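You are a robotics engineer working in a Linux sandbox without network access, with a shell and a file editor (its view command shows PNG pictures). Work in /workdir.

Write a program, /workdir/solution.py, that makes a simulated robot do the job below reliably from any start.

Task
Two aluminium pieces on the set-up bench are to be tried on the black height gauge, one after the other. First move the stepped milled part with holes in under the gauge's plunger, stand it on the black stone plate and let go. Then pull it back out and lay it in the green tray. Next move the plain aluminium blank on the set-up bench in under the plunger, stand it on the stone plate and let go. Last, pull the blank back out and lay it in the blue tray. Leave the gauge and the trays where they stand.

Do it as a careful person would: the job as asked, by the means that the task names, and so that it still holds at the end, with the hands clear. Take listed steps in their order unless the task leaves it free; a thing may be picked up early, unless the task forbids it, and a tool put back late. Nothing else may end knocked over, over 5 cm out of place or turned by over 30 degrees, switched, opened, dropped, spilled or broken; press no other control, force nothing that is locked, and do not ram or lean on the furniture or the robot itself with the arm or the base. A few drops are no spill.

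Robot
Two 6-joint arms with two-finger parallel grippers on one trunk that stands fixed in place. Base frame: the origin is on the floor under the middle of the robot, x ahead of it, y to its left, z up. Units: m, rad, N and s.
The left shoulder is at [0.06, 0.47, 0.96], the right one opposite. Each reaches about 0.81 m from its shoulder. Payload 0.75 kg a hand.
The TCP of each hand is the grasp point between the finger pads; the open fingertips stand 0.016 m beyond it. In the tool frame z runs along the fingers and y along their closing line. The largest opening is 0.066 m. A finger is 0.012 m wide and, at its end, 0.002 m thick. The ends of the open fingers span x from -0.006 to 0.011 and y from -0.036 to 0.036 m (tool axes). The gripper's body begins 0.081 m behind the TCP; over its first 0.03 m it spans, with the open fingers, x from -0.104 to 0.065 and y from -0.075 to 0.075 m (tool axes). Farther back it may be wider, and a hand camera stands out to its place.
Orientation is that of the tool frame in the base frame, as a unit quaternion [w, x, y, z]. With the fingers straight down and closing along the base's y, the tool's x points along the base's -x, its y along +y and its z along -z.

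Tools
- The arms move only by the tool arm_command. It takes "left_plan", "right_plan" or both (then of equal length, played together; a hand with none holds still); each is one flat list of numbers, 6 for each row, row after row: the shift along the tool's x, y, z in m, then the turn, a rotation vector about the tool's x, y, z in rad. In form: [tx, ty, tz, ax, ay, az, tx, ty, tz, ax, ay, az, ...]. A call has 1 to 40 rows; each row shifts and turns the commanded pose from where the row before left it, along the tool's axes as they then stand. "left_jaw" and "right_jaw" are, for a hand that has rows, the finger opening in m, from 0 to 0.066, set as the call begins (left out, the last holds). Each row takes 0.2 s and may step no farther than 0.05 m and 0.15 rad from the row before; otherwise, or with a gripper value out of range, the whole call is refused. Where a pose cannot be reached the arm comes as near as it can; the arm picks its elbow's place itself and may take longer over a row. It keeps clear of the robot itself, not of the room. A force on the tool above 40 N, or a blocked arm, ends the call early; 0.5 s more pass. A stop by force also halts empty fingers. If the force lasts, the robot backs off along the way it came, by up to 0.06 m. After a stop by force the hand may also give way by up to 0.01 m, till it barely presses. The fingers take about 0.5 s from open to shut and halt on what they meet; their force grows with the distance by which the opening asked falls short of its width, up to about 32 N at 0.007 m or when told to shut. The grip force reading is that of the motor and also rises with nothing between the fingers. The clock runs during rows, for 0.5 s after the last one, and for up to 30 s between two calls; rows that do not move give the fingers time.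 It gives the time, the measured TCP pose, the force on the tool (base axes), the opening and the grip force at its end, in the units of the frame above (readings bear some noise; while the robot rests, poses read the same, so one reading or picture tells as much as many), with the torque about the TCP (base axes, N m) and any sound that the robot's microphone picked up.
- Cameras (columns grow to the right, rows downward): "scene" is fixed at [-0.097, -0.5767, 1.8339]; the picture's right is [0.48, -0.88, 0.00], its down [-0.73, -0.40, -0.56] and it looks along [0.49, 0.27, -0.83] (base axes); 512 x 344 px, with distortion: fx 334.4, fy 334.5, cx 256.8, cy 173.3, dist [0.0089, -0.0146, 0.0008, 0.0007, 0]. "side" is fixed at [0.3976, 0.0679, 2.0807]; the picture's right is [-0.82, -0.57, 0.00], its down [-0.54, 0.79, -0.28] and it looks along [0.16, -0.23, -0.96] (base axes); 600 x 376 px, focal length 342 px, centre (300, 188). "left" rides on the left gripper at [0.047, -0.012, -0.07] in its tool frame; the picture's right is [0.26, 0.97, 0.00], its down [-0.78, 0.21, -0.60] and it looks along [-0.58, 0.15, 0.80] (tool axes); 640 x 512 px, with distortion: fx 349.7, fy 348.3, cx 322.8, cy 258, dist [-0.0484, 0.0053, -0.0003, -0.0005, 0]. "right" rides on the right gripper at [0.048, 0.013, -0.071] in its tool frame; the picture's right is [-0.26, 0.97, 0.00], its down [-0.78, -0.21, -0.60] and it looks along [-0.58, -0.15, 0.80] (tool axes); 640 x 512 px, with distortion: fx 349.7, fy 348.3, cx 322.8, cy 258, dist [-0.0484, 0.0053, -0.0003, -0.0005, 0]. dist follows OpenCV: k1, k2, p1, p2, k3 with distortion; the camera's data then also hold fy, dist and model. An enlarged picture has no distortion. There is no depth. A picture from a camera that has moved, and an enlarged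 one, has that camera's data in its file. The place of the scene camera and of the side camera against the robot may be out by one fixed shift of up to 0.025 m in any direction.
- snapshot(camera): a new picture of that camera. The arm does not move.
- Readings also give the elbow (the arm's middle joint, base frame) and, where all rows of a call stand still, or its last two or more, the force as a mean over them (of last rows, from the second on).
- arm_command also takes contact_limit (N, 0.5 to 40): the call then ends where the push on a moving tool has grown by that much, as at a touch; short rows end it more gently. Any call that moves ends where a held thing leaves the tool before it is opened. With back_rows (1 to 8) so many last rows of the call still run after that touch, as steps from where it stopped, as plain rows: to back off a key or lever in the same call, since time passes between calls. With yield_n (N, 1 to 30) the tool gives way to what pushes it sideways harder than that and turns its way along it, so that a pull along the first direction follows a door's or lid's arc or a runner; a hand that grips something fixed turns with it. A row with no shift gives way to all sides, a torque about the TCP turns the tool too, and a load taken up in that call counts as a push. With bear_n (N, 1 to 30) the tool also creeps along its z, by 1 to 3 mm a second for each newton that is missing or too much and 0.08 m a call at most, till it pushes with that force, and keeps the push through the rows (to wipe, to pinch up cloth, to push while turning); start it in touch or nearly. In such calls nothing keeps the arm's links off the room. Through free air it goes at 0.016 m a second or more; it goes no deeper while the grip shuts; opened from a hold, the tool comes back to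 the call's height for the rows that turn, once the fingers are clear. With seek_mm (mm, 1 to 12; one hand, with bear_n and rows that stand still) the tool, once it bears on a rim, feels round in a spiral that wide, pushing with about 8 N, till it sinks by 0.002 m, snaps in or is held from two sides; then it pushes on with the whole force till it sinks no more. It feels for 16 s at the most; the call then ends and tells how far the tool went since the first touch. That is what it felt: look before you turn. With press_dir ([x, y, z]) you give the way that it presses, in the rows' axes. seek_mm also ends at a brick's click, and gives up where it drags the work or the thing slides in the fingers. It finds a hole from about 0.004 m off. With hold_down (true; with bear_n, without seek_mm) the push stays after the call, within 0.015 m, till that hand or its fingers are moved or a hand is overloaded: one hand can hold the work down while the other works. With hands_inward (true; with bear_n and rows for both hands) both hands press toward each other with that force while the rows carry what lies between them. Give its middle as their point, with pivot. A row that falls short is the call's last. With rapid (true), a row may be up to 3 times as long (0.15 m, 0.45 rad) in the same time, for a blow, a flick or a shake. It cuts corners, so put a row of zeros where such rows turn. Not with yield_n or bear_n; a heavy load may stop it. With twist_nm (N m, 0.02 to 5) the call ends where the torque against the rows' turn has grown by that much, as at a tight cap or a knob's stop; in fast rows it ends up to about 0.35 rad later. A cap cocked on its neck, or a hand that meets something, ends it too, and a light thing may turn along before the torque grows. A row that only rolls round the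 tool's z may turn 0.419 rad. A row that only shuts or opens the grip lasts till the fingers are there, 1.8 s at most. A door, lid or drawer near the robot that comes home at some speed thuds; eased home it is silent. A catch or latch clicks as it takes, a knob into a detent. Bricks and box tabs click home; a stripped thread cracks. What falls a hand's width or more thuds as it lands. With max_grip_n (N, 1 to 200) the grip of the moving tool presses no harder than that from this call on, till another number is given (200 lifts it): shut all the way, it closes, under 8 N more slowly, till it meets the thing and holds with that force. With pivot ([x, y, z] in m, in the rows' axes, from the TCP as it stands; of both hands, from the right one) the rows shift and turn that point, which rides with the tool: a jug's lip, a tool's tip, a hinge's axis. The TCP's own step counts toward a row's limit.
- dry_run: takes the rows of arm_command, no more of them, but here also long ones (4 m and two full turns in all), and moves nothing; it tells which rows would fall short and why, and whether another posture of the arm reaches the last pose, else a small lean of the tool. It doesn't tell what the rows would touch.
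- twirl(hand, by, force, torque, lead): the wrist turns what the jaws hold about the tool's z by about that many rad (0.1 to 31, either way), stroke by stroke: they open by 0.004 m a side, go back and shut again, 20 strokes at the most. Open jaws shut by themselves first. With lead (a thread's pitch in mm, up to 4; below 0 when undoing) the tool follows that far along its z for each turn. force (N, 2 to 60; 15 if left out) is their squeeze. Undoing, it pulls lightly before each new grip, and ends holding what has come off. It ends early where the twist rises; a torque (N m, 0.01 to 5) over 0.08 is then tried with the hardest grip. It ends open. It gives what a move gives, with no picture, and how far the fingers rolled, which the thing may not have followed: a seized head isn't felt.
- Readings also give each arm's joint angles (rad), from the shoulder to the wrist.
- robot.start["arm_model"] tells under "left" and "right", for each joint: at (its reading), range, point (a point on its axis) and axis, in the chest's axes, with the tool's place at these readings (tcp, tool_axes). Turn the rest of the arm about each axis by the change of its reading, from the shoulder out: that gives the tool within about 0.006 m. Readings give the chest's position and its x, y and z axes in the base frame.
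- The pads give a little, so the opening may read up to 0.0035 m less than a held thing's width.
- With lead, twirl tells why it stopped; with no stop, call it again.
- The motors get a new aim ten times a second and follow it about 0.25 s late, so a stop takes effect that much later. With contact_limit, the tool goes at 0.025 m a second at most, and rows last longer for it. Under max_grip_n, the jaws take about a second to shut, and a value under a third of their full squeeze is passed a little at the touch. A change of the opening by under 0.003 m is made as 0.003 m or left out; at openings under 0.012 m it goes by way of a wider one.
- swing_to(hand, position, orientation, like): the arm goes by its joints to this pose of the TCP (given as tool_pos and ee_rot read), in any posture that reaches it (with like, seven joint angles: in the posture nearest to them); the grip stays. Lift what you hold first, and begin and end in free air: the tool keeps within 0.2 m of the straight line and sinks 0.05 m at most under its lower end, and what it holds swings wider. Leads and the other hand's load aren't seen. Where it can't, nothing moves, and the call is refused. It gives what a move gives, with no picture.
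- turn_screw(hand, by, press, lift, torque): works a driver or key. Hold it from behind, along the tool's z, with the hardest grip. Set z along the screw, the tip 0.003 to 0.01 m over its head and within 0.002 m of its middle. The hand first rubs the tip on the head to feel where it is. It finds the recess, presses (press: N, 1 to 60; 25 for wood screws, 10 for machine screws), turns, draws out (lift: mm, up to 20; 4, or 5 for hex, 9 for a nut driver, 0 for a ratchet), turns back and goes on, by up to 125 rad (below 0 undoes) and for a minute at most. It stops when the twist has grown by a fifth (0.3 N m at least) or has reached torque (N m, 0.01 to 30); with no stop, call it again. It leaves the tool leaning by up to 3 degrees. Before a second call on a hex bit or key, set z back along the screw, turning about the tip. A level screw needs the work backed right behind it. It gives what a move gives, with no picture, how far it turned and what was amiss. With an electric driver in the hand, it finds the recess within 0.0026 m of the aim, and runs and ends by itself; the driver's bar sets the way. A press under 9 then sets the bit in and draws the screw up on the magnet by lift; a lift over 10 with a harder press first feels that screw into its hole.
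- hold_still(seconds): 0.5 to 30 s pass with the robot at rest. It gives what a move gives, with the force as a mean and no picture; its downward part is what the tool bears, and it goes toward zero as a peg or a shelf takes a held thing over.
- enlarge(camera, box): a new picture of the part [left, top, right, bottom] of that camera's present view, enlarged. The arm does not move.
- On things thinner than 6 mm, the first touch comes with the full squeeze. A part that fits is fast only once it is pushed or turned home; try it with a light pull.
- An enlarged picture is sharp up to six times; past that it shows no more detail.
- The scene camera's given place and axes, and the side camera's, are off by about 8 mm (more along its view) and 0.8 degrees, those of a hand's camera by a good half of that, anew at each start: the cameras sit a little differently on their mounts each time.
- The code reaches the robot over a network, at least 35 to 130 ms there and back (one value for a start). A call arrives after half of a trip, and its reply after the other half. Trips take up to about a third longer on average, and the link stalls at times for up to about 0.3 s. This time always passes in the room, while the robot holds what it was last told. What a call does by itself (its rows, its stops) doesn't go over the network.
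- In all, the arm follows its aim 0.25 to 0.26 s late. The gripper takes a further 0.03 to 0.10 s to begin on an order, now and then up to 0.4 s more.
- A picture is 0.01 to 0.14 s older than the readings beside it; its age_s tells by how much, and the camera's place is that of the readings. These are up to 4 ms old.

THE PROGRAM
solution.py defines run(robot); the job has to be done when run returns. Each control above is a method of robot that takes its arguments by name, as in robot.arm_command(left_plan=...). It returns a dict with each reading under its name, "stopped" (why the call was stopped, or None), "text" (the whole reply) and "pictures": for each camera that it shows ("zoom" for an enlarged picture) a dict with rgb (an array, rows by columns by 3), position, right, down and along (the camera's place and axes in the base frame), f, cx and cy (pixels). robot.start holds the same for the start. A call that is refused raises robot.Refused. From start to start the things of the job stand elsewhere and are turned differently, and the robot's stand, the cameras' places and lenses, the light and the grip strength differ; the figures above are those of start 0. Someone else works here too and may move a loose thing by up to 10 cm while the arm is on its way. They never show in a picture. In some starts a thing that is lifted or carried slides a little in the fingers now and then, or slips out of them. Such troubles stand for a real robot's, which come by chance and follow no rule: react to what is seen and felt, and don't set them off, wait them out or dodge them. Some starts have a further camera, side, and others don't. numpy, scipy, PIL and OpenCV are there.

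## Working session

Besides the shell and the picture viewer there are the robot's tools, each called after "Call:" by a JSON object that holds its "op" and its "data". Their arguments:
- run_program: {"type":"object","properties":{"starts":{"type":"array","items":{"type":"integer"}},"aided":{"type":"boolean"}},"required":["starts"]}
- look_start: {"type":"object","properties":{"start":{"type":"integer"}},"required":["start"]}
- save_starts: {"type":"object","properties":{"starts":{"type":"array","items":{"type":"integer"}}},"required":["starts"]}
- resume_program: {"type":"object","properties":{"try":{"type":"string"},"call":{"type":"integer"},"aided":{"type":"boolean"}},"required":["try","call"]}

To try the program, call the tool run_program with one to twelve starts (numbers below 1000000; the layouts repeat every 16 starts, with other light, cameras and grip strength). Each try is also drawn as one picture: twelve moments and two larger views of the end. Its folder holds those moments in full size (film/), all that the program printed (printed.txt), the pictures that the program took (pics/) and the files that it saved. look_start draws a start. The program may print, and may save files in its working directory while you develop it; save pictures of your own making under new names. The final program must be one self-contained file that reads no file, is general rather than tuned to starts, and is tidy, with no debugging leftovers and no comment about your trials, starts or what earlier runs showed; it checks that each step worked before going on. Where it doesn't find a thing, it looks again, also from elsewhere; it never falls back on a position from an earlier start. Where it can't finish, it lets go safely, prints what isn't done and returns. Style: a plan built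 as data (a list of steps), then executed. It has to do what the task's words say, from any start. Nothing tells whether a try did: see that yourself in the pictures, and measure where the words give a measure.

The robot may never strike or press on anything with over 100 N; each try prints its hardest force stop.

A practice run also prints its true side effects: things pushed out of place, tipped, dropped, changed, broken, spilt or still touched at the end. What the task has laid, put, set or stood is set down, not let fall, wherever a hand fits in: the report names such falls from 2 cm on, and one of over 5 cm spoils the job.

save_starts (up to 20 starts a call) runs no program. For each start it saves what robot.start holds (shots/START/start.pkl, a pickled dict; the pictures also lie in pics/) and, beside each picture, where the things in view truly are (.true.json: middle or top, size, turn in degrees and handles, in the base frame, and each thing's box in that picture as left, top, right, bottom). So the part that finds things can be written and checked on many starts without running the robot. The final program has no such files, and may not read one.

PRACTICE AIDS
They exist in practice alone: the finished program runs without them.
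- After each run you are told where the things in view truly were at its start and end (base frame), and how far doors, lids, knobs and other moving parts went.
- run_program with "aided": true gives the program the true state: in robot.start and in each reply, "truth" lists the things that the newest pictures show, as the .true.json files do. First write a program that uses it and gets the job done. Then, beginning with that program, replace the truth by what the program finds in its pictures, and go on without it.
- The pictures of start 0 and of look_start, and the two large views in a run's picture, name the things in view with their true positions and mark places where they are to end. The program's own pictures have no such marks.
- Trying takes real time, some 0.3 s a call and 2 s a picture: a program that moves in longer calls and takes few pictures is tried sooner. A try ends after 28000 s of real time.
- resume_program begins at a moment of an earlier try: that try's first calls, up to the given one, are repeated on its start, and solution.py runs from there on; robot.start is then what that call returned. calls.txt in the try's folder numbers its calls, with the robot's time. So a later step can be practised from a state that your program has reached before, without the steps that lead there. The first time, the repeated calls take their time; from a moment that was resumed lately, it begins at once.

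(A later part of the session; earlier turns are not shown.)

```bash
cd /workdir && sed -n 270,360p src/g_job.py
```

```text
                return self.regrips(piece)

        others, options = self.map.placed(but=piece), []
        drag = best_of(plan_drag(arm, piece, *self.handy_goals(piece, user, 0.0), others)
                       for arm in self.arms for user in self.arms)
        for push in (push for arm in self.arms for push in pushes(arm, piece, others)):
            if len(self.nearby_goals(piece, push.goal[None], 0.0)[0]) and grip_cost(push.goal) < NUDGING_COST:
                outcomes = push.goal, partway(piece.pose, push.goal, 0.7), shifted(push.goal, AHEAD * 0.007)
                away = max(push.goal[0, 3] - piece.place[0], 0.0) / 0.002
                options.append(push._replace(cost=push.cost + away + np.mean([grip_cost(end) for end in outcomes])))
        push = next(filter(leads_on, sorted(options, key=lambda push: push.cost)[:20]), Motion())
        return [motion._replace(cost=motion.cost + NUDGING_COST) for motion in (drag, push) if motion.arm]

    def detours(self, piece):
        """Motions that make a piece handier, with a grip if there is a good one."""
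        motions = self.regrips(piece)
        if best_of(motions).cost > NUDGING_COST and self.can_slide(piece):
            motions += self.fetches(piece)
        if best_of(motions).cost > NUDGING_COST and self.can_slide(piece):
            motions += self.nudges(piece)
        return motions

    # Looking

    def fixed_fits(self, body, tiles, pictures):
        """Seek the body on each tile with the fixed cameras; what looks like it is judged in a picture of its own."""
        for camera in self.cameras:
            for tile in tiles:
                key = camera, tile[1]
                if key not in pictures:
                    pictures[key] = camera.enlarged(tile, 0.2)
                fit = pictures[key] and self.map.search(camera.view(pictures[key]), body, tile, 0.14)
                if fit and merit(fit, body) > SEEN:
                    picture = camera.enlarged(apply(fit.placed[body], body.middle), max(body.radius + 0.04, 0.15))
                    yield picture and self.map.search(camera.view(picture), body, fit.placed[body][:3, 3], 0.03)

    def hand_fits(self, body, tiles):
        """Seek the body on each tile with the hand that is nearer to it."""
        for tile in tiles:
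            arm = min(self.arms, key=lambda arm: arm.distance(tile))
            joints = viewpoint(arm, tile, 0.25 + body.radius, self.obstacles(arm))
            if joints is not None:
                self.travel(arm, joints)
                yield self.map.search(arm.view(), body, tile, 0.16)

    def find(self, body, pictures=None):
        """Search the whole bench for a body, with the fixed cameras and, where they leave doubt, with the hands."""
        def tiles():
            guesses = [best.placed[body]] if best else [body.pose, *self.map.placed().values()]
            near = next((pose[:3, 3] for pose in guesses if pose is not None), TILES.mean(0))
            return sorted(TILES, key=lambda tile: np.linalg.norm(tile - near))

        def weigh(fits, enough):
            nonlocal best, score
            for fit in filter(None, fits):
                if merit(fit, body) > score:
                    best, score = fit, merit(fit, body)
                if score > enough:
                    return

        self.stand_clear()
        self.map.misses[body] += [] if body.pose is None else [body.place]
        best, score = None, SEEN + 0.04
        weigh(self.fixed_fits(body, tiles(), {} if pictures is None else pictures), max(body.sure, CERTAIN))
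        if score < SURE:
            weigh(self.hand_fits(body, tiles()), SURE)
        if best is None:
            self.map.misses[body].clear()
            raise Setback(f"the {body.name} is not to be found")
        self.map.adopt(best, body)
        if isinstance(body, Piece):
            self.map.loosen(body, body.doubt(0.015, 0.1))

    def find_fallen(self, piece):
        """Find a piece that may lie any way up near its place, by what all the cameras show of it together."""
        self.stand_clear()
        pictures = {camera: camera.enlarged(piece.place, 0.14) for camera in self.cameras}
        looks = [self.map.look(camera.view(picture), piece) for camera, picture in pictures.items() if picture]
        arm = self.nearest_arm(piece)
        for arm, distance in ((self.other(arm), 0.22), (arm, 0.22), (arm, 0.15)):
            joints = viewpoint(arm, piece.place + UP * 0.02, distance, self.obstacles(arm))
            if joints is not None:
                self.get_bearings(arm)
                self.travel(arm, joints)
                looks.append(self.map.look(self.hand_view(arm), piece))
        if not (looks and self.map.search_fallen(looks, piece, 0.1)):
            self.find(piece)
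        piece.fallen = False

    def hand_view(self, arm):
        view = arm.view()
```

```bash
cd /workdir && cat src/a_geometry.py | head -160; cat src/b_shapes.py
```

```text
"""Try two aluminium pieces on the height gauge, one after the other, and lay each in its tray.

The things are found by fitting their shapes to the edges in the pictures, and the same fits show where the hands
truly are. The plunger hangs lower than the pieces are tall, so each piece is first stood on the stone plate beside
it, and then slid in while the left hand holds the plunger up. Where that hand cannot reach, the piece is tipped so
that it raises the plunger by itself. A piece that slips out of the fingers is looked for and stood upright again.

PLAN, at the end, lists the steps. run() carries them out, and tries a step again until a look shows it to be done.
"""
from collections import namedtuple
from contextlib import contextmanager, suppress

import cv2
import numpy as np
from scipy.linalg import block_diag
from scipy.spatial import ConvexHull
from scipy.spatial.transform import Rotation

# --------------------------------------------------------------------------
# Frames: 4 x 4 matrices, singly or in stacks
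# --------------------------------------------------------------------------

AHEAD, LEFT, UP = np.eye(3)
DEGREE = np.pi / 180
inverse = np.linalg.inv


def frame(rotation=np.eye(3), position=np.zeros(3)):
    result = np.zeros(np.broadcast_shapes(np.shape(rotation)[:-2], np.shape(position)[:-1]) + (4, 4))
    result[..., :3, :3], result[..., :3, 3], result[..., 3, 3] = rotation, position, 1.0
    return result


def turn_vector(rotation):
    return Rotation.from_matrix(rotation).as_rotvec()


def turn(axis, angle):
    across = np.cross(np.eye(3), axis)
    angle = np.asarray(angle)[..., None, None]
    return np.eye(3) + np.sin(angle) * across + (1 - np.cos(angle)) * (across @ across)


def apply(pose, points):
    moved = np.atleast_2d(points) @ np.swapaxes(pose[..., :3, :3], -1, -2) + pose[..., None, :3, 3]
    return moved[..., 0, :] if np.ndim(points) == 1 else moved


def shifted(pose, shift):
    return frame(pose[..., :3, :3], pose[..., :3, 3] + shift)


def backed(pose, distance):
    """The tool's pose drawn back along its fingers."""
    return shifted(pose, -distance * pose[..., :3, 2])


def nudged(pose, change):
    """The pose shifted by the first three numbers of change, and turned on the spot by the last three."""
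    rotation = Rotation.from_rotvec(change[..., 3:]).as_matrix()
    return frame(rotation @ pose[..., :3, :3], pose[..., :3, 3] + change[..., :3])


def difference(pose, origin):
    """The change that nudges origin onto pose."""
    rotation = pose[..., :3, :3] @ np.swapaxes(origin[..., :3, :3], -1, -2)
    return np.concatenate([pose[..., :3, 3] - origin[..., :3, 3], turn_vector(rotation)], axis=-1)


def partway(start, end, share):
    return nudged(start, share * difference(end, start))


def separation(pose, origin, radius=0.1):
    """About how far a point that is radius away from a pose moves between the two."""
    change = difference(pose, origin)
    return np.linalg.norm(np.r_[change[:3], change[3:] * radius])


def level(heading):
    return turn(UP, heading)[..., 0]


def bearing(vector):
    return np.arctan2(vector[..., 1], vector[..., 0])


def tilt_of(pose):
    return np.arccos(np.clip(pose[..., 2, 2], -1.0, 1.0))


def wrapped(angle, period=2 * np.pi):
    return (angle + period / 2) % period - period / 2


def upright(position, yaw):
    return frame(turn(UP, yaw), position)


def tool_pose(position, heading, dip, roll=0.0):
    """Fingers pointing along heading and down by dip; without roll, they close on a level line."""
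    return frame(turn(UP, heading) @ turn(LEFT, np.pi / 2 + dip) @ turn(UP, roll), position)


def straight(start, end, step):
    """Evenly spaced poses on the straight way from start to end, both included."""
    count = int(separation(end, start, 0.2) / step) + 2
    return partway(start, end, np.linspace(0, 1, count)[:, None])


def combinations(*values):
    return [column.ravel() for column in np.meshgrid(*values, indexing="ij")]


def span(low, high, step):
    return np.arange(low, high + step / 2, step)


class Chain:
    """Kinematics of one arm. Its joints: waist, lean, bend of the elbow, and roll, pitch and twist of the wrist."""

    def __init__(self, model, chest):
        shoulder, elbow, wrist = (np.array(model["point"][i]) for i in (1, 3, 5))
        self.shoulder = shoulder + chest
        self.upper = np.linalg.norm(elbow - shoulder)
        self.fore = np.linalg.norm(wrist - elbow)
        self.hand = np.linalg.norm(model["tcp"] - wrist)

    def pose(self, joints):
        waist, lean, bend, roll, pitch, twist = np.moveaxis(joints, -1, 0)
        upper = turn(UP, waist) @ turn(LEFT, lean)
        fore = upper @ turn(LEFT, bend)
        hand = fore @ turn(UP, roll) @ turn(LEFT, pitch) @ turn(UP, twist)
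        return frame(hand, self.shoulder + (upper * self.upper + fore * self.fore + hand * self.hand)[..., 2])

    def joints(self, pose, least_bend=0.0):
        """Joints for a pose, elbow up; out of reach, those that stretch toward it with the least bend."""
        wrist = backed(pose, self.hand)[..., :3, 3] - self.shoulder
        cosine = ((wrist ** 2).sum(-1) - self.upper ** 2 - self.fore ** 2) / (2 * self.upper * self.fore)
        waist, bend = bearing(wrist), np.arccos(np.clip(cosine, -1.0, np.cos(least_bend)))
        lean = (np.arctan2(np.hypot(wrist[..., 0], wrist[..., 1]), wrist[..., 2])
                - np.arctan2(self.fore * np.sin(bend), self.upper + self.fore * np.cos(bend)))
        rest = turn(LEFT, -lean - bend) @ turn(UP, -waist) @ pose[..., :3, :3]
        return np.stack([waist, lean, bend, bearing(rest[..., 2]), np.arccos(np.clip(rest[..., 2, 2], -1.0, 1.0)),
                         np.arctan2(rest[..., 2, 1], -rest[..., 2, 0])], axis=-1)

    def leant(self, joints, lean):
        """The joints with at least that lean; the hand keeps its height and its attitude, and moves outward."""
        old, new, slope = joints[..., 1], np.maximum(joints[..., 1], lean), joints[..., 1] + joints[..., 2]
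        rise = np.clip(np.cos(slope) + (np.cos(old) - np.cos(new)) * self.upper / self.fore, -1.0, 1.0)
        out = self.upper * (np.sin(new) - np.sin(old)) + self.fore * (np.sin(np.arccos(rise)) - np.sin(slope))
        return self.joints(shifted(self.pose(joints), out[..., None] * level(joints[..., 0])))


# --------------------------------------------------------------------------
# Shapes of the things
# --------------------------------------------------------------------------

BENCH = 0.85
WORK_MIDDLE, WORK_HALF = np.array([(0.64, -0.08), (0.17, 0.77)])  # the strip of the bench that the arms can reach
TRAY_FLOOR, TRAY_RIM = 0.004, 0.021
PLATE_TOP = 0.04
PLUNGER_TIP = 0.07
KNOB_HEIGHT, KNOB_WIDTH = 0.292, 0.024
OPEN = 0.066
SEEN, SURE, CERTAIN = 0.5, 0.66, 0.77  # how well a picture has to bear a body out
PAD = frame(position=(0.004, 0.0, 0.01))  # where the fingers touch what they grip, in the tool frame
FINGERTIP = frame(position=(0.006, 0.0, 0.016))


def box(x, y, z):
    """A box between the given (low, high) bounds, as centre, half size and corner radius."""
    bounds = np.array([x, y, z], float)
    return np.r_[bounds.mean(1), np.ptp(bounds, axis=1) / 2, 0.0]


def block(width, length, bottom, top):
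    return box((-length / 2, length / 2), (-width / 2, width / 2), (bottom, top))


def post(x, y, radius, bottom, top):
    return np.array([x, y, (bottom + top) / 2, radius, radius, (top - bottom) / 2, radius])


def distance_to(solids, points, limit=0.04):
    """How far each point is from the nearest of the solids, up to a limit; below zero inside."""
    result = np.full(points.shape[:-1], limit)
    x, y, z = np.moveaxis(points, -1, 0).copy()
    for cx, cy, cz, hx, hy, hz, radius in solids:
        near = (np.abs(x - cx) < hx + limit) & (np.abs(y - cy) < hy + limit) & (np.abs(z - cz) < hz + limit)
        side = corner_distance(np.abs(x[near] - cx) - hx + radius, np.abs(y[near] - cy) - hy + radius) - radius
        result[near] = np.minimum(result[near], corner_distance(side, np.abs(z[near] - cz) - hz))
    return result


def corner_distance(a, b):
    return np.hypot(np.maximum(a, 0), np.maximum(b, 0)) + np.minimum(np.maximum(a, b), 0)


def edge(start, end, spacing, faces=np.zeros(6), radius=0.0):
    """Rows for short bits of an edge: place, extent, the normals of the faces there, and an outline's offset."""
    count = max(1, round(np.linalg.norm(end - start) / spacing))
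    step = (end - start) / count
    return [np.r_[start + step * (i + 0.5), step, np.ravel(faces), radius] for i in range(count)]


def edges_of(solids, spacing, trim=0.0):
    """Rows for the edges of the boxes, less trim at each end, and for the outlines of the posts."""
    rows, axes = [], np.eye(3)
    for solid in solids:
        centre, half, radius = solid[:3], solid[3:6], solid[6]
        for along in range(3):
            run = axes[along] * (half[along] - trim)
            if radius == 0 and half[along] > trim + 0.002:
                for a, b in ((1, 1), (1, -1), (-1, 1), (-1, -1)):
                    faces = a * axes[along - 1], b * axes[along - 2]
                    middle = centre + (faces[0] + faces[1]) * half
                    rows += edge(middle - run, middle + run, spacing, faces)
        if radius:
            run = UP * half[2]
            for side in (radius, -radius):
                rows += edge(centre - run, centre + run, spacing, radius=side)
    return np.array(rows)


def outline(solids, spacing):
    """Points along the edges of boxes, with their corners."""
    edges = edges_of(solids, spacing)
    ends = np.vstack([edges[:, :3] + side * edges[:, 3:6] for side in (-0.5, 0.5)])
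    return np.unique(ends.round(5), axis=0)


class Body:
    """A rigid thing: solids to keep clear of, edges to find it by, and its pose, with the origin at its foot."""

    yaws = span(-90, 80, 10) * DEGREE
    colour = None
    sure = SURE  # how well a picture has to bear it out for no other place to be tried
    fallen = False  # whether it has been let fall and not seen since

    def __init__(self, name, solids, edges=np.zeros((0, 13)), pose=None):
        self.name, self.solids, self.pose = name, np.array(solids), pose
        self.edges = edges[distance_to(self.solids, edges[:, :3]) + np.abs(edges[:, 12]) > -0.001]
        corners = np.vstack([self.solids[:, :3] + side * self.solids[:, 3:6] for side in (-1, 1)])
        self.middle, self.radius = (corners.min(0) + corners.max(0)) / 2, np.linalg.norm(np.ptp(corners, axis=0)) / 2

    @property
    def place(self):
        return self.pose[:3, 3]

    @property
    def yaw(self):
        return bearing(self.pose[:, 0])

    @property
    def is_tilted(self):
        return tilt_of(self.pose) > 0.001

    def local(self, points):
        return apply(inverse(self.pose), points)

    def distance(self, points):
        return distance_to(self.solids, self.local(points))

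    def doubt(self, shift, angle):
        """Doubts about the six numbers of its pose. What stands upright can only have moved on its level."""
        return np.repeat([shift, angle], 3) * (1 if self.is_tilted else np.array([1, 1, 0, 0, 0, 1]))

    def adjust(self, change):
        self.pose = nudged(self.pose, change)

    @contextmanager
    def supposed_at(self, pose):
        """Have it at another pose for the while, to plan ahead from there."""
        self.pose, present = pose, self.pose
        try:
            yield
        finally:
            self.pose = present


class Piece(Body):
    """A work piece, long along its x; the last of its solids is the one to grip.

    tipping is how it can raise the plunger by itself, coming from the side, tipped on a long edge of its foot. Each
    stage gives the degrees that it leans toward the plunger, the millimetres that the nearer edge of its top is beyond
    the plunger, and the millimetres that it is lifted off the plate.
    """

    def __init__(self, name, solids, tipping):
        super().__init__(name, solids, edges_of(solids, 0.005))
        self.tipping = tipping
        self.length, self.width = 2 * self.solids[-1, 3:5]
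        self.height = self.solids[-1, 2] + self.solids[-1, 5]
        masses = 2700 * np.prod(2 * self.solids[:, 3:6], axis=1)
        self.mass, self.middle = masses.sum(), masses @ self.solids[:, :3] / masses.sum()
        self.points = outline(self.solids[np.unique([0, len(solids) - 1])], 0.012)
        self.raised = np.maximum(self.points, (-1.0, -1.0, 0.016))  # the same, clear of what the piece stands on

    def lying(self):
        """The attitudes in which the piece lies on a face of its hull, turned every way."""
        faces = np.unique(ConvexHull(self.points).equations[:, :3].round(3), axis=0)
        down = turn(LEFT, np.pi - np.arccos(faces[:, 2])) @ turn(UP, -bearing(faces))
        return (turn(UP, span(0, 354, 6) * DEGREE)[:, None] @ down).reshape(-1, 3, 3)

    def gap_to(self, point, poses):
        """How far the top is from a point, seen from above, at each pose; below zero if the point is over it."""
        x, y, _ = np.moveaxis(np.abs(apply(inverse(poses), point)), -1, 0)
        return corner_distance(x - self.length / 2, y - self.width / 2)

    def lean(self, pose):
        """How far the piece is from standing, at that pose. A plain block stands either way up."""
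        return np.abs(wrapped(tilt_of(pose), np.pi)) if len(self.solids) == 1 else tilt_of(pose)


def milled_part():
    """The stepped part. Tipped away from the plunger, it scoops that up with its flange and carries it over its top."""
    lugs = [box((side * 0.0295, side * 0.038), (-0.0155, 0.0155), (0.0065, 0.0135)) for side in (1, -1)]
    return Piece("milled part", [block(0.05, 0.08, 0.0, 0.0065), *lugs, block(0.028, 0.055, 0.0065, 0.038)],
                 [(0, -12, 0), (-30, -16, 0), (-60, -18, 7), (-60, -3, 7), (-45, 3, 7), (-24, 11, 7)])


def blank():
    """The plain block. Tipped toward the plunger, it gets an edge under the tip and is then lifted against that."""
    return Piece("blank", [block(0.05, 0.08, 0.0, 0.04)], [(0, -15, 0), (26, -15, 0), (50, -13, 0), (50, 5, 0),
                                                           (50, 9, 12), (50, 22, 8), (48, 23, 0), (25, 27, 0)])


class Stand(Body):
    """A thing to stand pieces on; the first of its solids bears them."""

    def margin(self, points):
        """How far inside the bearing face the points lie, seen from above."""
        return (self.solids[0, 3:5] - np.abs(self.local(points)[..., :2] - self.solids[0, :2])).min(-1)

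    def height_under(self, points):
        """The height of its foot, rim and all, under each of the points; zero beside it."""
        foot = self.solids[self.solids[:, 2] < PLATE_TOP]
        over = (np.abs(self.local(points)[..., None, :2] - foot[:, :2]) < foot[:, 3:5]).all(-1)
        return (over * (BENCH + foot[:, 2] + foot[:, 5])).max(-1)


class Tray(Stand):
    """A tray; colour is the channel that outshines the others. Being nearly square, it also fits fairly crosswise."""

    yaws = span(-90, 85, 5) * DEGREE
    sure = 0.9

    def __init__(self, name, colour):
        walls = [box((-0.124, 0.124), (side * 0.107, side * 0.114), (0.0, TRAY_RIM)) for side in (1, -1)]
        walls += [box((side * 0.117, side * 0.124), (-0.114, 0.114), (0.0, TRAY_RIM)) for side in (1, -1)]
        edges = edges_of([block(0.229, 0.249, 0.0, TRAY_RIM)], 0.01, trim=0.012)
        super().__init__(name, [block(0.214, 0.234, 0.0, TRAY_FLOOR), *walls], edges)
        self.colour = colour


class Gauge(Stand):
    """The height gauge. Its origin lies under the plunger, and y runs from there to the column."""

    yaws = span(-30, 30, 6) * DEGREE

    def __init__(self):
        plate = box((-0.075, 0.075), (-0.065, 0.135), (0.0, PLATE_TOP))
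        head = box((-0.029, 0.029), (-0.0145, 0.0145), (0.181, 0.2505))
        arm = box((-0.018, 0.018), (0.0145, 0.124), (0.204, 0.2345))
        column, aerial = post(0.0, 0.106, 0.014, PLATE_TOP, 0.29), post(0.024, 0.008, 0.0025, 0.251, 0.275)
        clamp = box((-0.045, -0.018), (0.096, 0.116), (0.21, 0.23))
        button = box((-0.007, 0.007), (-0.021, -0.0145), (0.187, 0.201))
        plunger = [post(0.0, 0.0, 0.004, PLUNGER_TIP, 0.181), post(0.0, 0.0, 0.004, 0.251, 0.273),
                   post(0.0, 0.0, KNOB_WIDTH / 2, KNOB_HEIGHT - 0.009, KNOB_HEIGHT + 0.009)]
        edges = np.vstack([edges_of([plate, column, aerial, *plunger], 0.007), edges_of([head, arm], 0.007, 0.006)])
        super().__init__("gauge", [plate, head, arm, column, aerial, clamp, button, *plunger], edges)

    def offset(self, poses):
        """How far each of the poses is from the plunger, seen from above."""
        return np.linalg.norm((poses[..., :3, 3] - self.place)[..., :2], axis=-1)

    def lifted(self, rise):
        """The gauge as a thing to keep clear of while a hand holds its plunger up by rise."""
        plunger = post(0.0, 0.0, 0.004, PLUNGER_TIP + rise, KNOB_HEIGHT + rise)
        return Body(self.name, [*self.solids[:-3], plunger], pose=self.pose)


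def finger_corners(gap, side):
    """Corners of a finger in the tool frame: the tip, the blade 56 mm behind it, the root, and the blade's window."""
    corners = np.array([(-0.0008, 0.0, 0.016), (0.0092, 0.0, 0.016), (0.0092, 0.0017, 0.016),
                        (-0.0191, 0.0046, -0.04), (0.0206, 0.0046, -0.04), (0.0206, 0.0252, -0.04),
                        (-0.028, 0.006, -0.066), (0.02, 0.006, -0.058),
                        (0.0034, 0.0015, -0.0022), (0.0112, 0.0046, -0.04), (-0.0092, 0.0046, -0.04)])
    return (corners + LEFT * gap / 2) * (1, side, 1)


def finger_edges(gap, pairs, spacing):
    fingers = [finger_corners(gap, side) for side in (1, -1)]
    return np.vstack([edge(corners[a], corners[b], spacing) for corners in fingers for a, b in pairs])


def hand_solids(side):
    """The finger rail, the bracket above it, the camera below it, and the gripper's body, in the tool frame."""
    camera = 0.0125 if side == "right" else -0.0125
    return [box((-0.03, 0.03), (-0.075, 0.075), (-0.111, -0.081)),
            box((-0.104, -0.03), (-0.021, 0.021), (-0.12, -0.096)),
            box((0.046, 0.066), (camera - 0.01, camera + 0.01), (-0.09, -0.063)),
            box((-0.04, 0.04), (-0.035, 0.035), (-0.22, -0.111))]


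def hand_points(side, gap):
    """Points all over a hand, to measure its room by."""
    solids = hand_solids(side)
    blades = finger_edges(gap, ((0, 3), (1, 4), (2, 5), (3, 6), (0, 5)), 0.009)[:, :3]
    corners = [finger_corners(gap, side) for side in (1, -1)]
    return np.vstack([outline(solids[:3], 0.012), outline(solids[3:], 0.03), blades, *corners])


def hand_body(side, gap, pose):
    """A hand as a thing that the other hand has to keep clear of."""
    tips = box((-0.008, 0.013), (-gap / 2 - 0.012, gap / 2 + 0.012), (-0.012, 0.016))
    blades = box((-0.02, 0.021), (-gap / 2 - 0.025, gap / 2 + 0.025), (-0.081, -0.012))
    return Body(side + " hand", [*hand_solids(side), tips, blades], pose=pose)


def seen_fingers(side, gap):
    """The fingers, with the edges that their own camera sees."""
    edges = finger_edges(gap, ((0, 1), (0, 3), (1, 4), (2, 5), (8, 9), (8, 10)), 0.003)
    return Body("fingers", hand_solids(side)[:1], edges)
```

View /workdir/runs/047_start55/film.png

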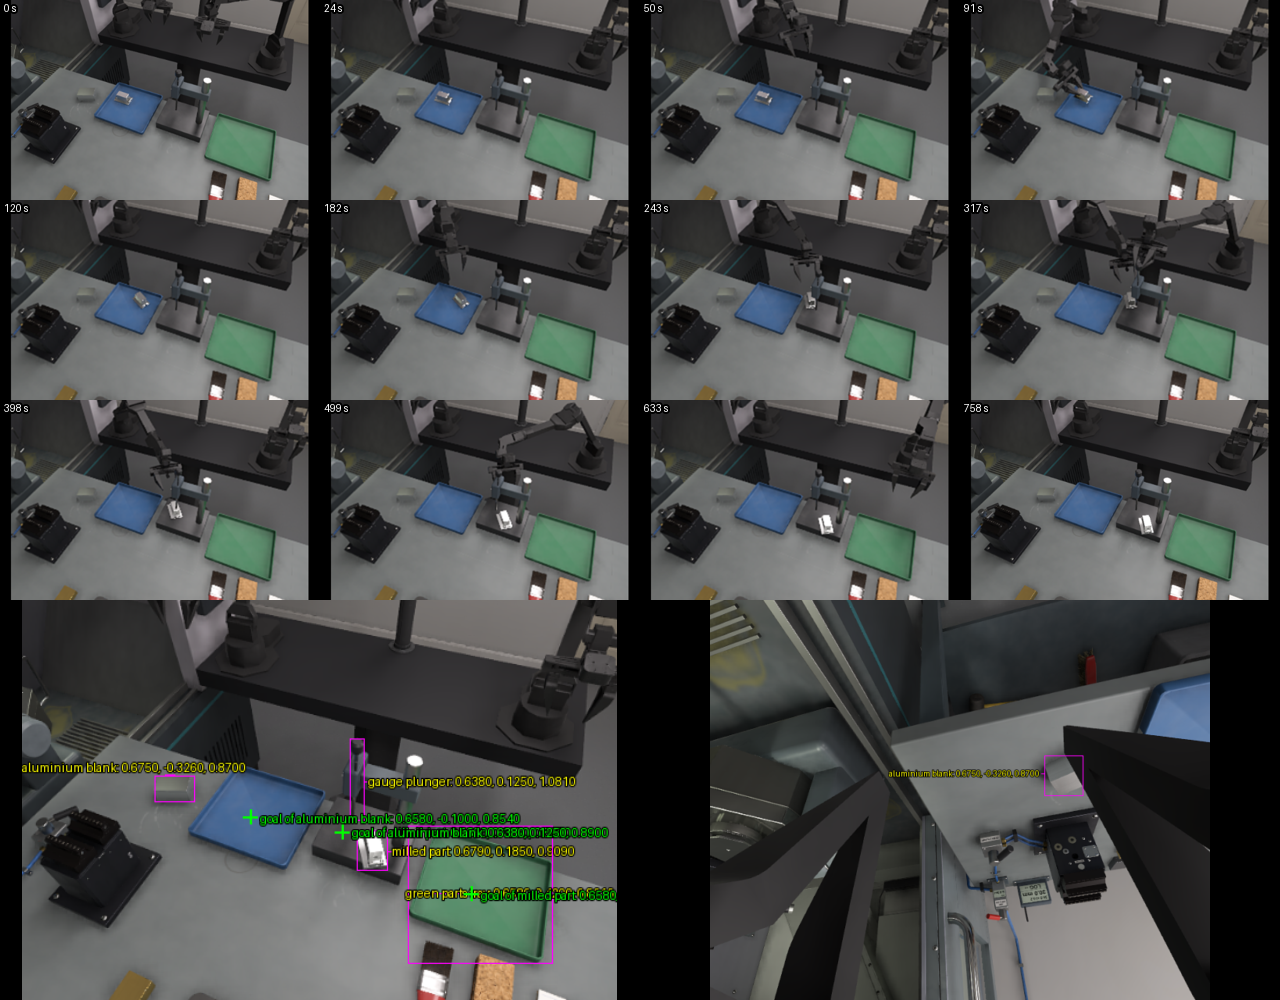

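```bash
cd /workdir && cat src/e_arm.py; cat rake.py | head -60; cat p23.py | head -60
```

```text
# --------------------------------------------------------------------------
# Moving an arm
# --------------------------------------------------------------------------

class Setback(Exception):
    """Something did not go as planned; the step may be tried again."""


class Overload(Setback):
    """An arm has stopped because of the force on it."""


class Shortfall(Setback):
    """An arm has not got to a pose that it was sent to."""


Held = namedtuple("Held", "body hold width")  # hold is the tool's pose in the body's frame


def friction(joints, load):
    """How far each joint's aim has to lead it to make it go backward (first row) and forward (second row)."""
    lifting = 0.03 + 0.03 * np.sin(joints[1])
    leads = np.array([[-0.003, -lifting, -0.014, -0.004, -0.006, -0.003], [0.003, -0.002, 0.004, 0.005, 0.004, 0.003]])
    return leads - load * np.array([0.0, 0.028, 0.013, 0.0, 0.006, 0.0])


class Arm:
    """An arm with its hand and camera. Joints are as they read; poses are where the tool truly is."""

    LOW = np.array([-1.5, -0.6, 0.25, -2.5, 0.17, -2.8])
    HIGH = np.array([1.5, 1.5, 2.45, 2.5, 2.1, 2.8])
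    LEVERS = np.array([0.7, 0.6, 0.45, 0.2, 0.2, 0.2])
    OFFSET_DOUBT = np.array([1.6, 1.0, 1.5, 4.0, 2.0, 3.0]) * DEGREE
    LOCAL_DOUBT = np.array([0.0025] * 3 + [0.009] * 3)
    STRENGTH = 14.5  # N m that the shoulder can be trusted to raise

    def __init__(self, robot, side, chart):
        self.robot, self.side, self.map = robot, side, chart
        self.chain = Chain(robot.start["arm_model"][side], np.array(robot.start["chest position"]))
        self.read(robot.start)
        self.aim = self.last_look = self.chain.pose(self.joints)
        self.bias = np.zeros((2, 6))  # what the joints need beyond friction()
        self.errors = np.zeros(12)  # offsets of the joints, then a nudge of the tool that holds only nearby
        self.mount = self.given_mount = inverse(self.aim) @ camera_pose(robot.start["pictures"][side])
        self.mount_quality = 0.0
        self.held = None
        self.load = 0.0  # kg that the hand bears; below zero it presses down
        self.points = hand_points(side, OPEN)
        chart.loosen(self, np.r_[self.OFFSET_DOUBT, self.LOCAL_DOUBT])

    def read(self, reply):
        rotation = Rotation.from_quat(np.roll(reply[self.side + "_ee_rot"], -1)).as_matrix()
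        self.joints = self.chain.joints(frame(rotation, reply[self.side + "_tool_pos"]))
        self.gap = reply[self.side + "_finger_gap"]

    def pose_at(self, joints, errors=None):
        errors = self.errors if errors is None else errors
        return nudged(self.chain.pose(joints + errors[:6]), errors[6:])

    @property
    def pose(self):
        return self.pose_at(self.joints)

    def distance(self, points):
        return np.linalg.norm((points - self.chain.shoulder)[..., :2], axis=-1)

    def joints_for(self, poses, least_bend=0.27):
        """Joints for the poses; out of reach, those that come nearest."""
        return self.chain.joints(nudged(poses, -self.errors[6:]), least_bend + self.errors[2]) - self.errors[:6]

    def effort(self, poses, load=0.0, least_bend=0.1):
        """A cost that grows as the elbow or the wrist straightens, and is infinite beyond the joints' limits."""
        joints = self.joints_for(poses, least_bend)
        cost = (np.maximum(0.75 - joints[..., 2], 0) / 0.35) ** 2 + (np.maximum(0.5 - joints[..., 4], 0) / 0.25) ** 2
        cost += load * (np.maximum(0.9 - joints[..., 2], 0) / 0.1) ** 2
        return np.where(((joints > self.LOW) & (joints < self.HIGH)).all(-1), cost, np.inf)

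    def rolling(self, starts, ends):
        """How far the wrist has to roll or twist between the poses."""
        return np.abs(self.joints_for(ends) - self.joints_for(starts))[..., 3::2].max(-1)

    def overstrain(self, joints, load):
        """By how much the torque of the arm's weight and its load is beyond the shoulder's strength."""
        reach = self.distance(self.chain.pose(joints)[..., :3, 3])
        return np.maximum(5.5 * np.sin(joints[..., 1]) + (11.3 + 9.8 * load) * reach - self.STRENGTH, 0.0)

    def slopes(self):
        camera = self.pose @ self.mount
        return np.column_stack([difference(self.pose_at(self.joints, self.errors + step) @ self.mount, camera)
                                for step in np.eye(12) * 1e-5]) / 1e-5

    def adjust(self, change):
        self.errors = self.errors + change

    def view(self):
        """A picture from the hand. The fingers in it show how the camera sits on the hand, and are then covered."""
        picture = self.robot.snapshot(camera=self.side)["pictures"][self.side]
        reading = camera_pose(picture) @ inverse(self.given_mount)
        keep = np.exp(-separation(reading, self.last_look) / 0.2)
        self.joints, self.last_look = self.chain.joints(reading), reading
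        self.errors[6:] *= keep
        self.map.loosen(self, np.r_[[0.0005] * 6, self.LOCAL_DOUBT * np.sqrt(1 - keep ** 2)], np.repeat([1.0, keep], 6))
        if self.mount_quality < 0.85:
            prior = np.diag(np.repeat([0.003, 0.006, 1e-6, 1e-6], 3) ** 2)
            fingers = {seen_fingers(self.side, self.gap): frame()}
            fit = find_camera(View(picture, self, self.given_mount), prior, fingers)
            if fit.overall > self.mount_quality:
                self.mount, self.mount_quality = fit.camera, fit.overall
        view = View(picture, self, self.pose @ self.mount, 0.625)
        for side in (1, -1):
            view.cover(apply(self.pose, finger_corners(self.gap, side)))
        if self.held:
            view.cover(apply(self.pose @ inverse(self.held.hold), self.held.body.points), 8)
        return view

    def send(self, aims, **options):
        """Command the arm through the poses, in rows that are short enough."""
        rows = []
        for aim in aims:
            for pose in straight(self.aim, aim, 0.028)[1:]:
                step, self.aim = inverse(self.aim) @ pose, pose
                rows.append(np.r_[step[:3, 3], turn_vector(step[:3, :3])])
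        for first in range(0, len(rows), 40):
            plan = np.ravel(rows[first:first + 40]).tolist()
            try:
                reply = self.robot.arm_command(**{self.side + "_plan": plan}, **options)
            except self.robot.Refused as refusal:
                self.anchor()
                raise Setback(f"the {self.side} arm refused to move: {refusal}") from refusal
            self.read(reply)
            stop, short = reply["stopped"], any("reach" in key for key in reply)
            if stop or short:
                self.anchor()
                kind = Shortfall if not stop else Overload if "force" in stop else Setback
                raise kind(f"the {self.side} arm was held up: {stop or 'a pose is out of its reach'}")

    def anchor(self):
        """Set the robot's aim to where the arm stands, so that it is known."""
        self.aim = self.chain.pose(self.joints)
        orientation = np.roll(Rotation.from_matrix(self.aim[:3, :3]).as_quat(), 1).tolist()
        with suppress(self.robot.Refused):
            self.read(self.robot.swing_to(hand=self.side, position=self.aim[:3, 3].tolist(), orientation=orientation))

    def follow(self, route, pace, learn=True):
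        """Go through the joints of the route. A stretched arm may read its own friction as a bump; it tries on."""
        for tries_left in (2, 1, 0):
            try:
                return self.drive(route, pace, learn)
            except Overload:
                if not tries_left or self.joints[2] > 0.85:
                    raise
                route = route[np.linalg.norm((route - self.joints) * self.LEVERS, axis=1).argmin():]

    def drive(self, route, pace, learn):
        """Command the route, easing in and out, and lead each joint by as much as it will trail."""
        if self.load > 0 and self.overstrain(self.joints, self.load) and route[-1, 1] > self.joints[1] - 0.04:
            route = self.chain.leant(route, self.joints[1])
        route = np.vstack([self.joints, route])
        lengths = np.r_[0.0, np.cumsum(np.linalg.norm(np.diff(route, axis=0) * self.LEVERS, axis=1))]
        shares = (1 - np.cos(np.linspace(0, np.pi, int(1.6 * lengths[-1] / pace) + 3))) / 2
        goals = np.column_stack([np.interp(shares * lengths[-1], lengths, column) for column in route.T])
        at, run, aims = self.joints, np.zeros(6), []
        for goal in goals[1:]:
            step = np.where(np.abs(goal - at) > 0.001, goal - at, 0.0)
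            run = np.where(step * run < 0, step, run + step)
            backward, forward = friction(goal, self.load) + self.bias
            leads = (forward + backward) / 2 + np.sign(run) * (forward - backward) / 2
            aims += [at + leads] * (not aims)
            at = at + step
            aims.append(at + leads)
        self.send(self.chain.pose(np.array(aims + aims[-1:])))
        if learn:
            missed = np.array([run < 0, run > 0]) * np.clip(at - self.joints, -0.02, 0.02)
            self.bias = np.clip(self.bias + missed, -0.03, 0.03)

    def settle(self, pose, tolerance=0.0015, tries=4):
        """Close in on a pose that the arm has come near."""
        goal = self.joints_for(pose)
        for _ in range(tries):
            if separation(self.pose, self.pose_at(goal), 0.05) < tolerance:
                break
            self.follow(goal[None], 0.01)

    def line(self, pose, pace=0.015, learn=True):
        self.follow(self.joints_for(straight(self.pose, pose, 0.01)[1:]), pace, learn)

    def reach(self, pose, tolerance=0.0015):
        self.line(pose)
        self.settle(pose, tolerance)

    def jaw(self, opening, force=200.0):
        with suppress(Shortfall):
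            self.send([self.aim] * 4, **{self.side + "_jaw": opening}, max_grip_n=force)
def _rake(J,piece):
    arm=J.nearest_arm(piece); J.look_at(arm,piece)
    def plan():
        d,a=combinations((.03,.04),bearing(arm.chain.shoulder-piece.place)+span(-40,40,20)*DEGREE)
        goals,costs=J.unblocked(piece,*free_goals(piece,shifted(piece.pose,level(a)*d[:,None]),0*d,J.map.placed(but=piece)))
        return plan_drag(arm,piece,goals,costs,J.obstacles(arm,piece))
    m=J.move(piece,plan); J.look_at(arm,piece); _ev('RAKED',piece.name,m.cost)
def _exp(J,piece,tray):
    for p in (piece,J.things['blank']): attempt(_rake,J,p)
    goals=J.gauge.pose@upright(np.array([-.01,-.04,PLATE_TOP]),span(-20,20,10)*DEGREE)
    attempt(J.move,piece,lambda:J.best_motion(piece,piece.pose,(goals[:,None],np.abs(span(-2,2,1)))))
    attempt(_rake,J,piece)
    raise SystemExit
PLAN[2]=PLAN[2]._replace(action=_exp)
# p23.py case... (L,m|b,x,y,yaw,step) : mock from a pose on the plate
exec(open('p2.py').read().split("if __name__")[0]); import re
FULL=list(PLAN); TRIES=3
for i,case in enumerate(sys.argv[1:]):
    L,n,x,y,w,k=case.split(','); L,k=int(L),int(k); rng=np.random.default_rng(i)
    def put(J,p,t): p.pose=J.gauge.pose@upright((float(x)/1e3,float(y)/1e3,PLATE_TOP),float(w)*DEGREE); J.get_bearings(J.right); return True
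    o=2 if n=='m' else 6
    PLAN[:]=FULL[:2]+[FULL[o]._replace(action=put)]+FULL[o+k:o+4]+FULL[10:]
    st,T=load(L); OUT.clear(); t=time.time(); run(R(st))
    txt=re.sub(r'/-?\d+| b\d+| e[\d./]+ p[\d.]+| roll-?\d+|the milled part|the blank|Setback:','',' | '.join(OUT)).replace('\n','').replace('lies where no hand can carry it from','X')
    _p(case,'FAIL' if 'Not done' in txt else 'ok',f'[{time.time()-t:.0f}s]',txt[:230],flush=True)
```

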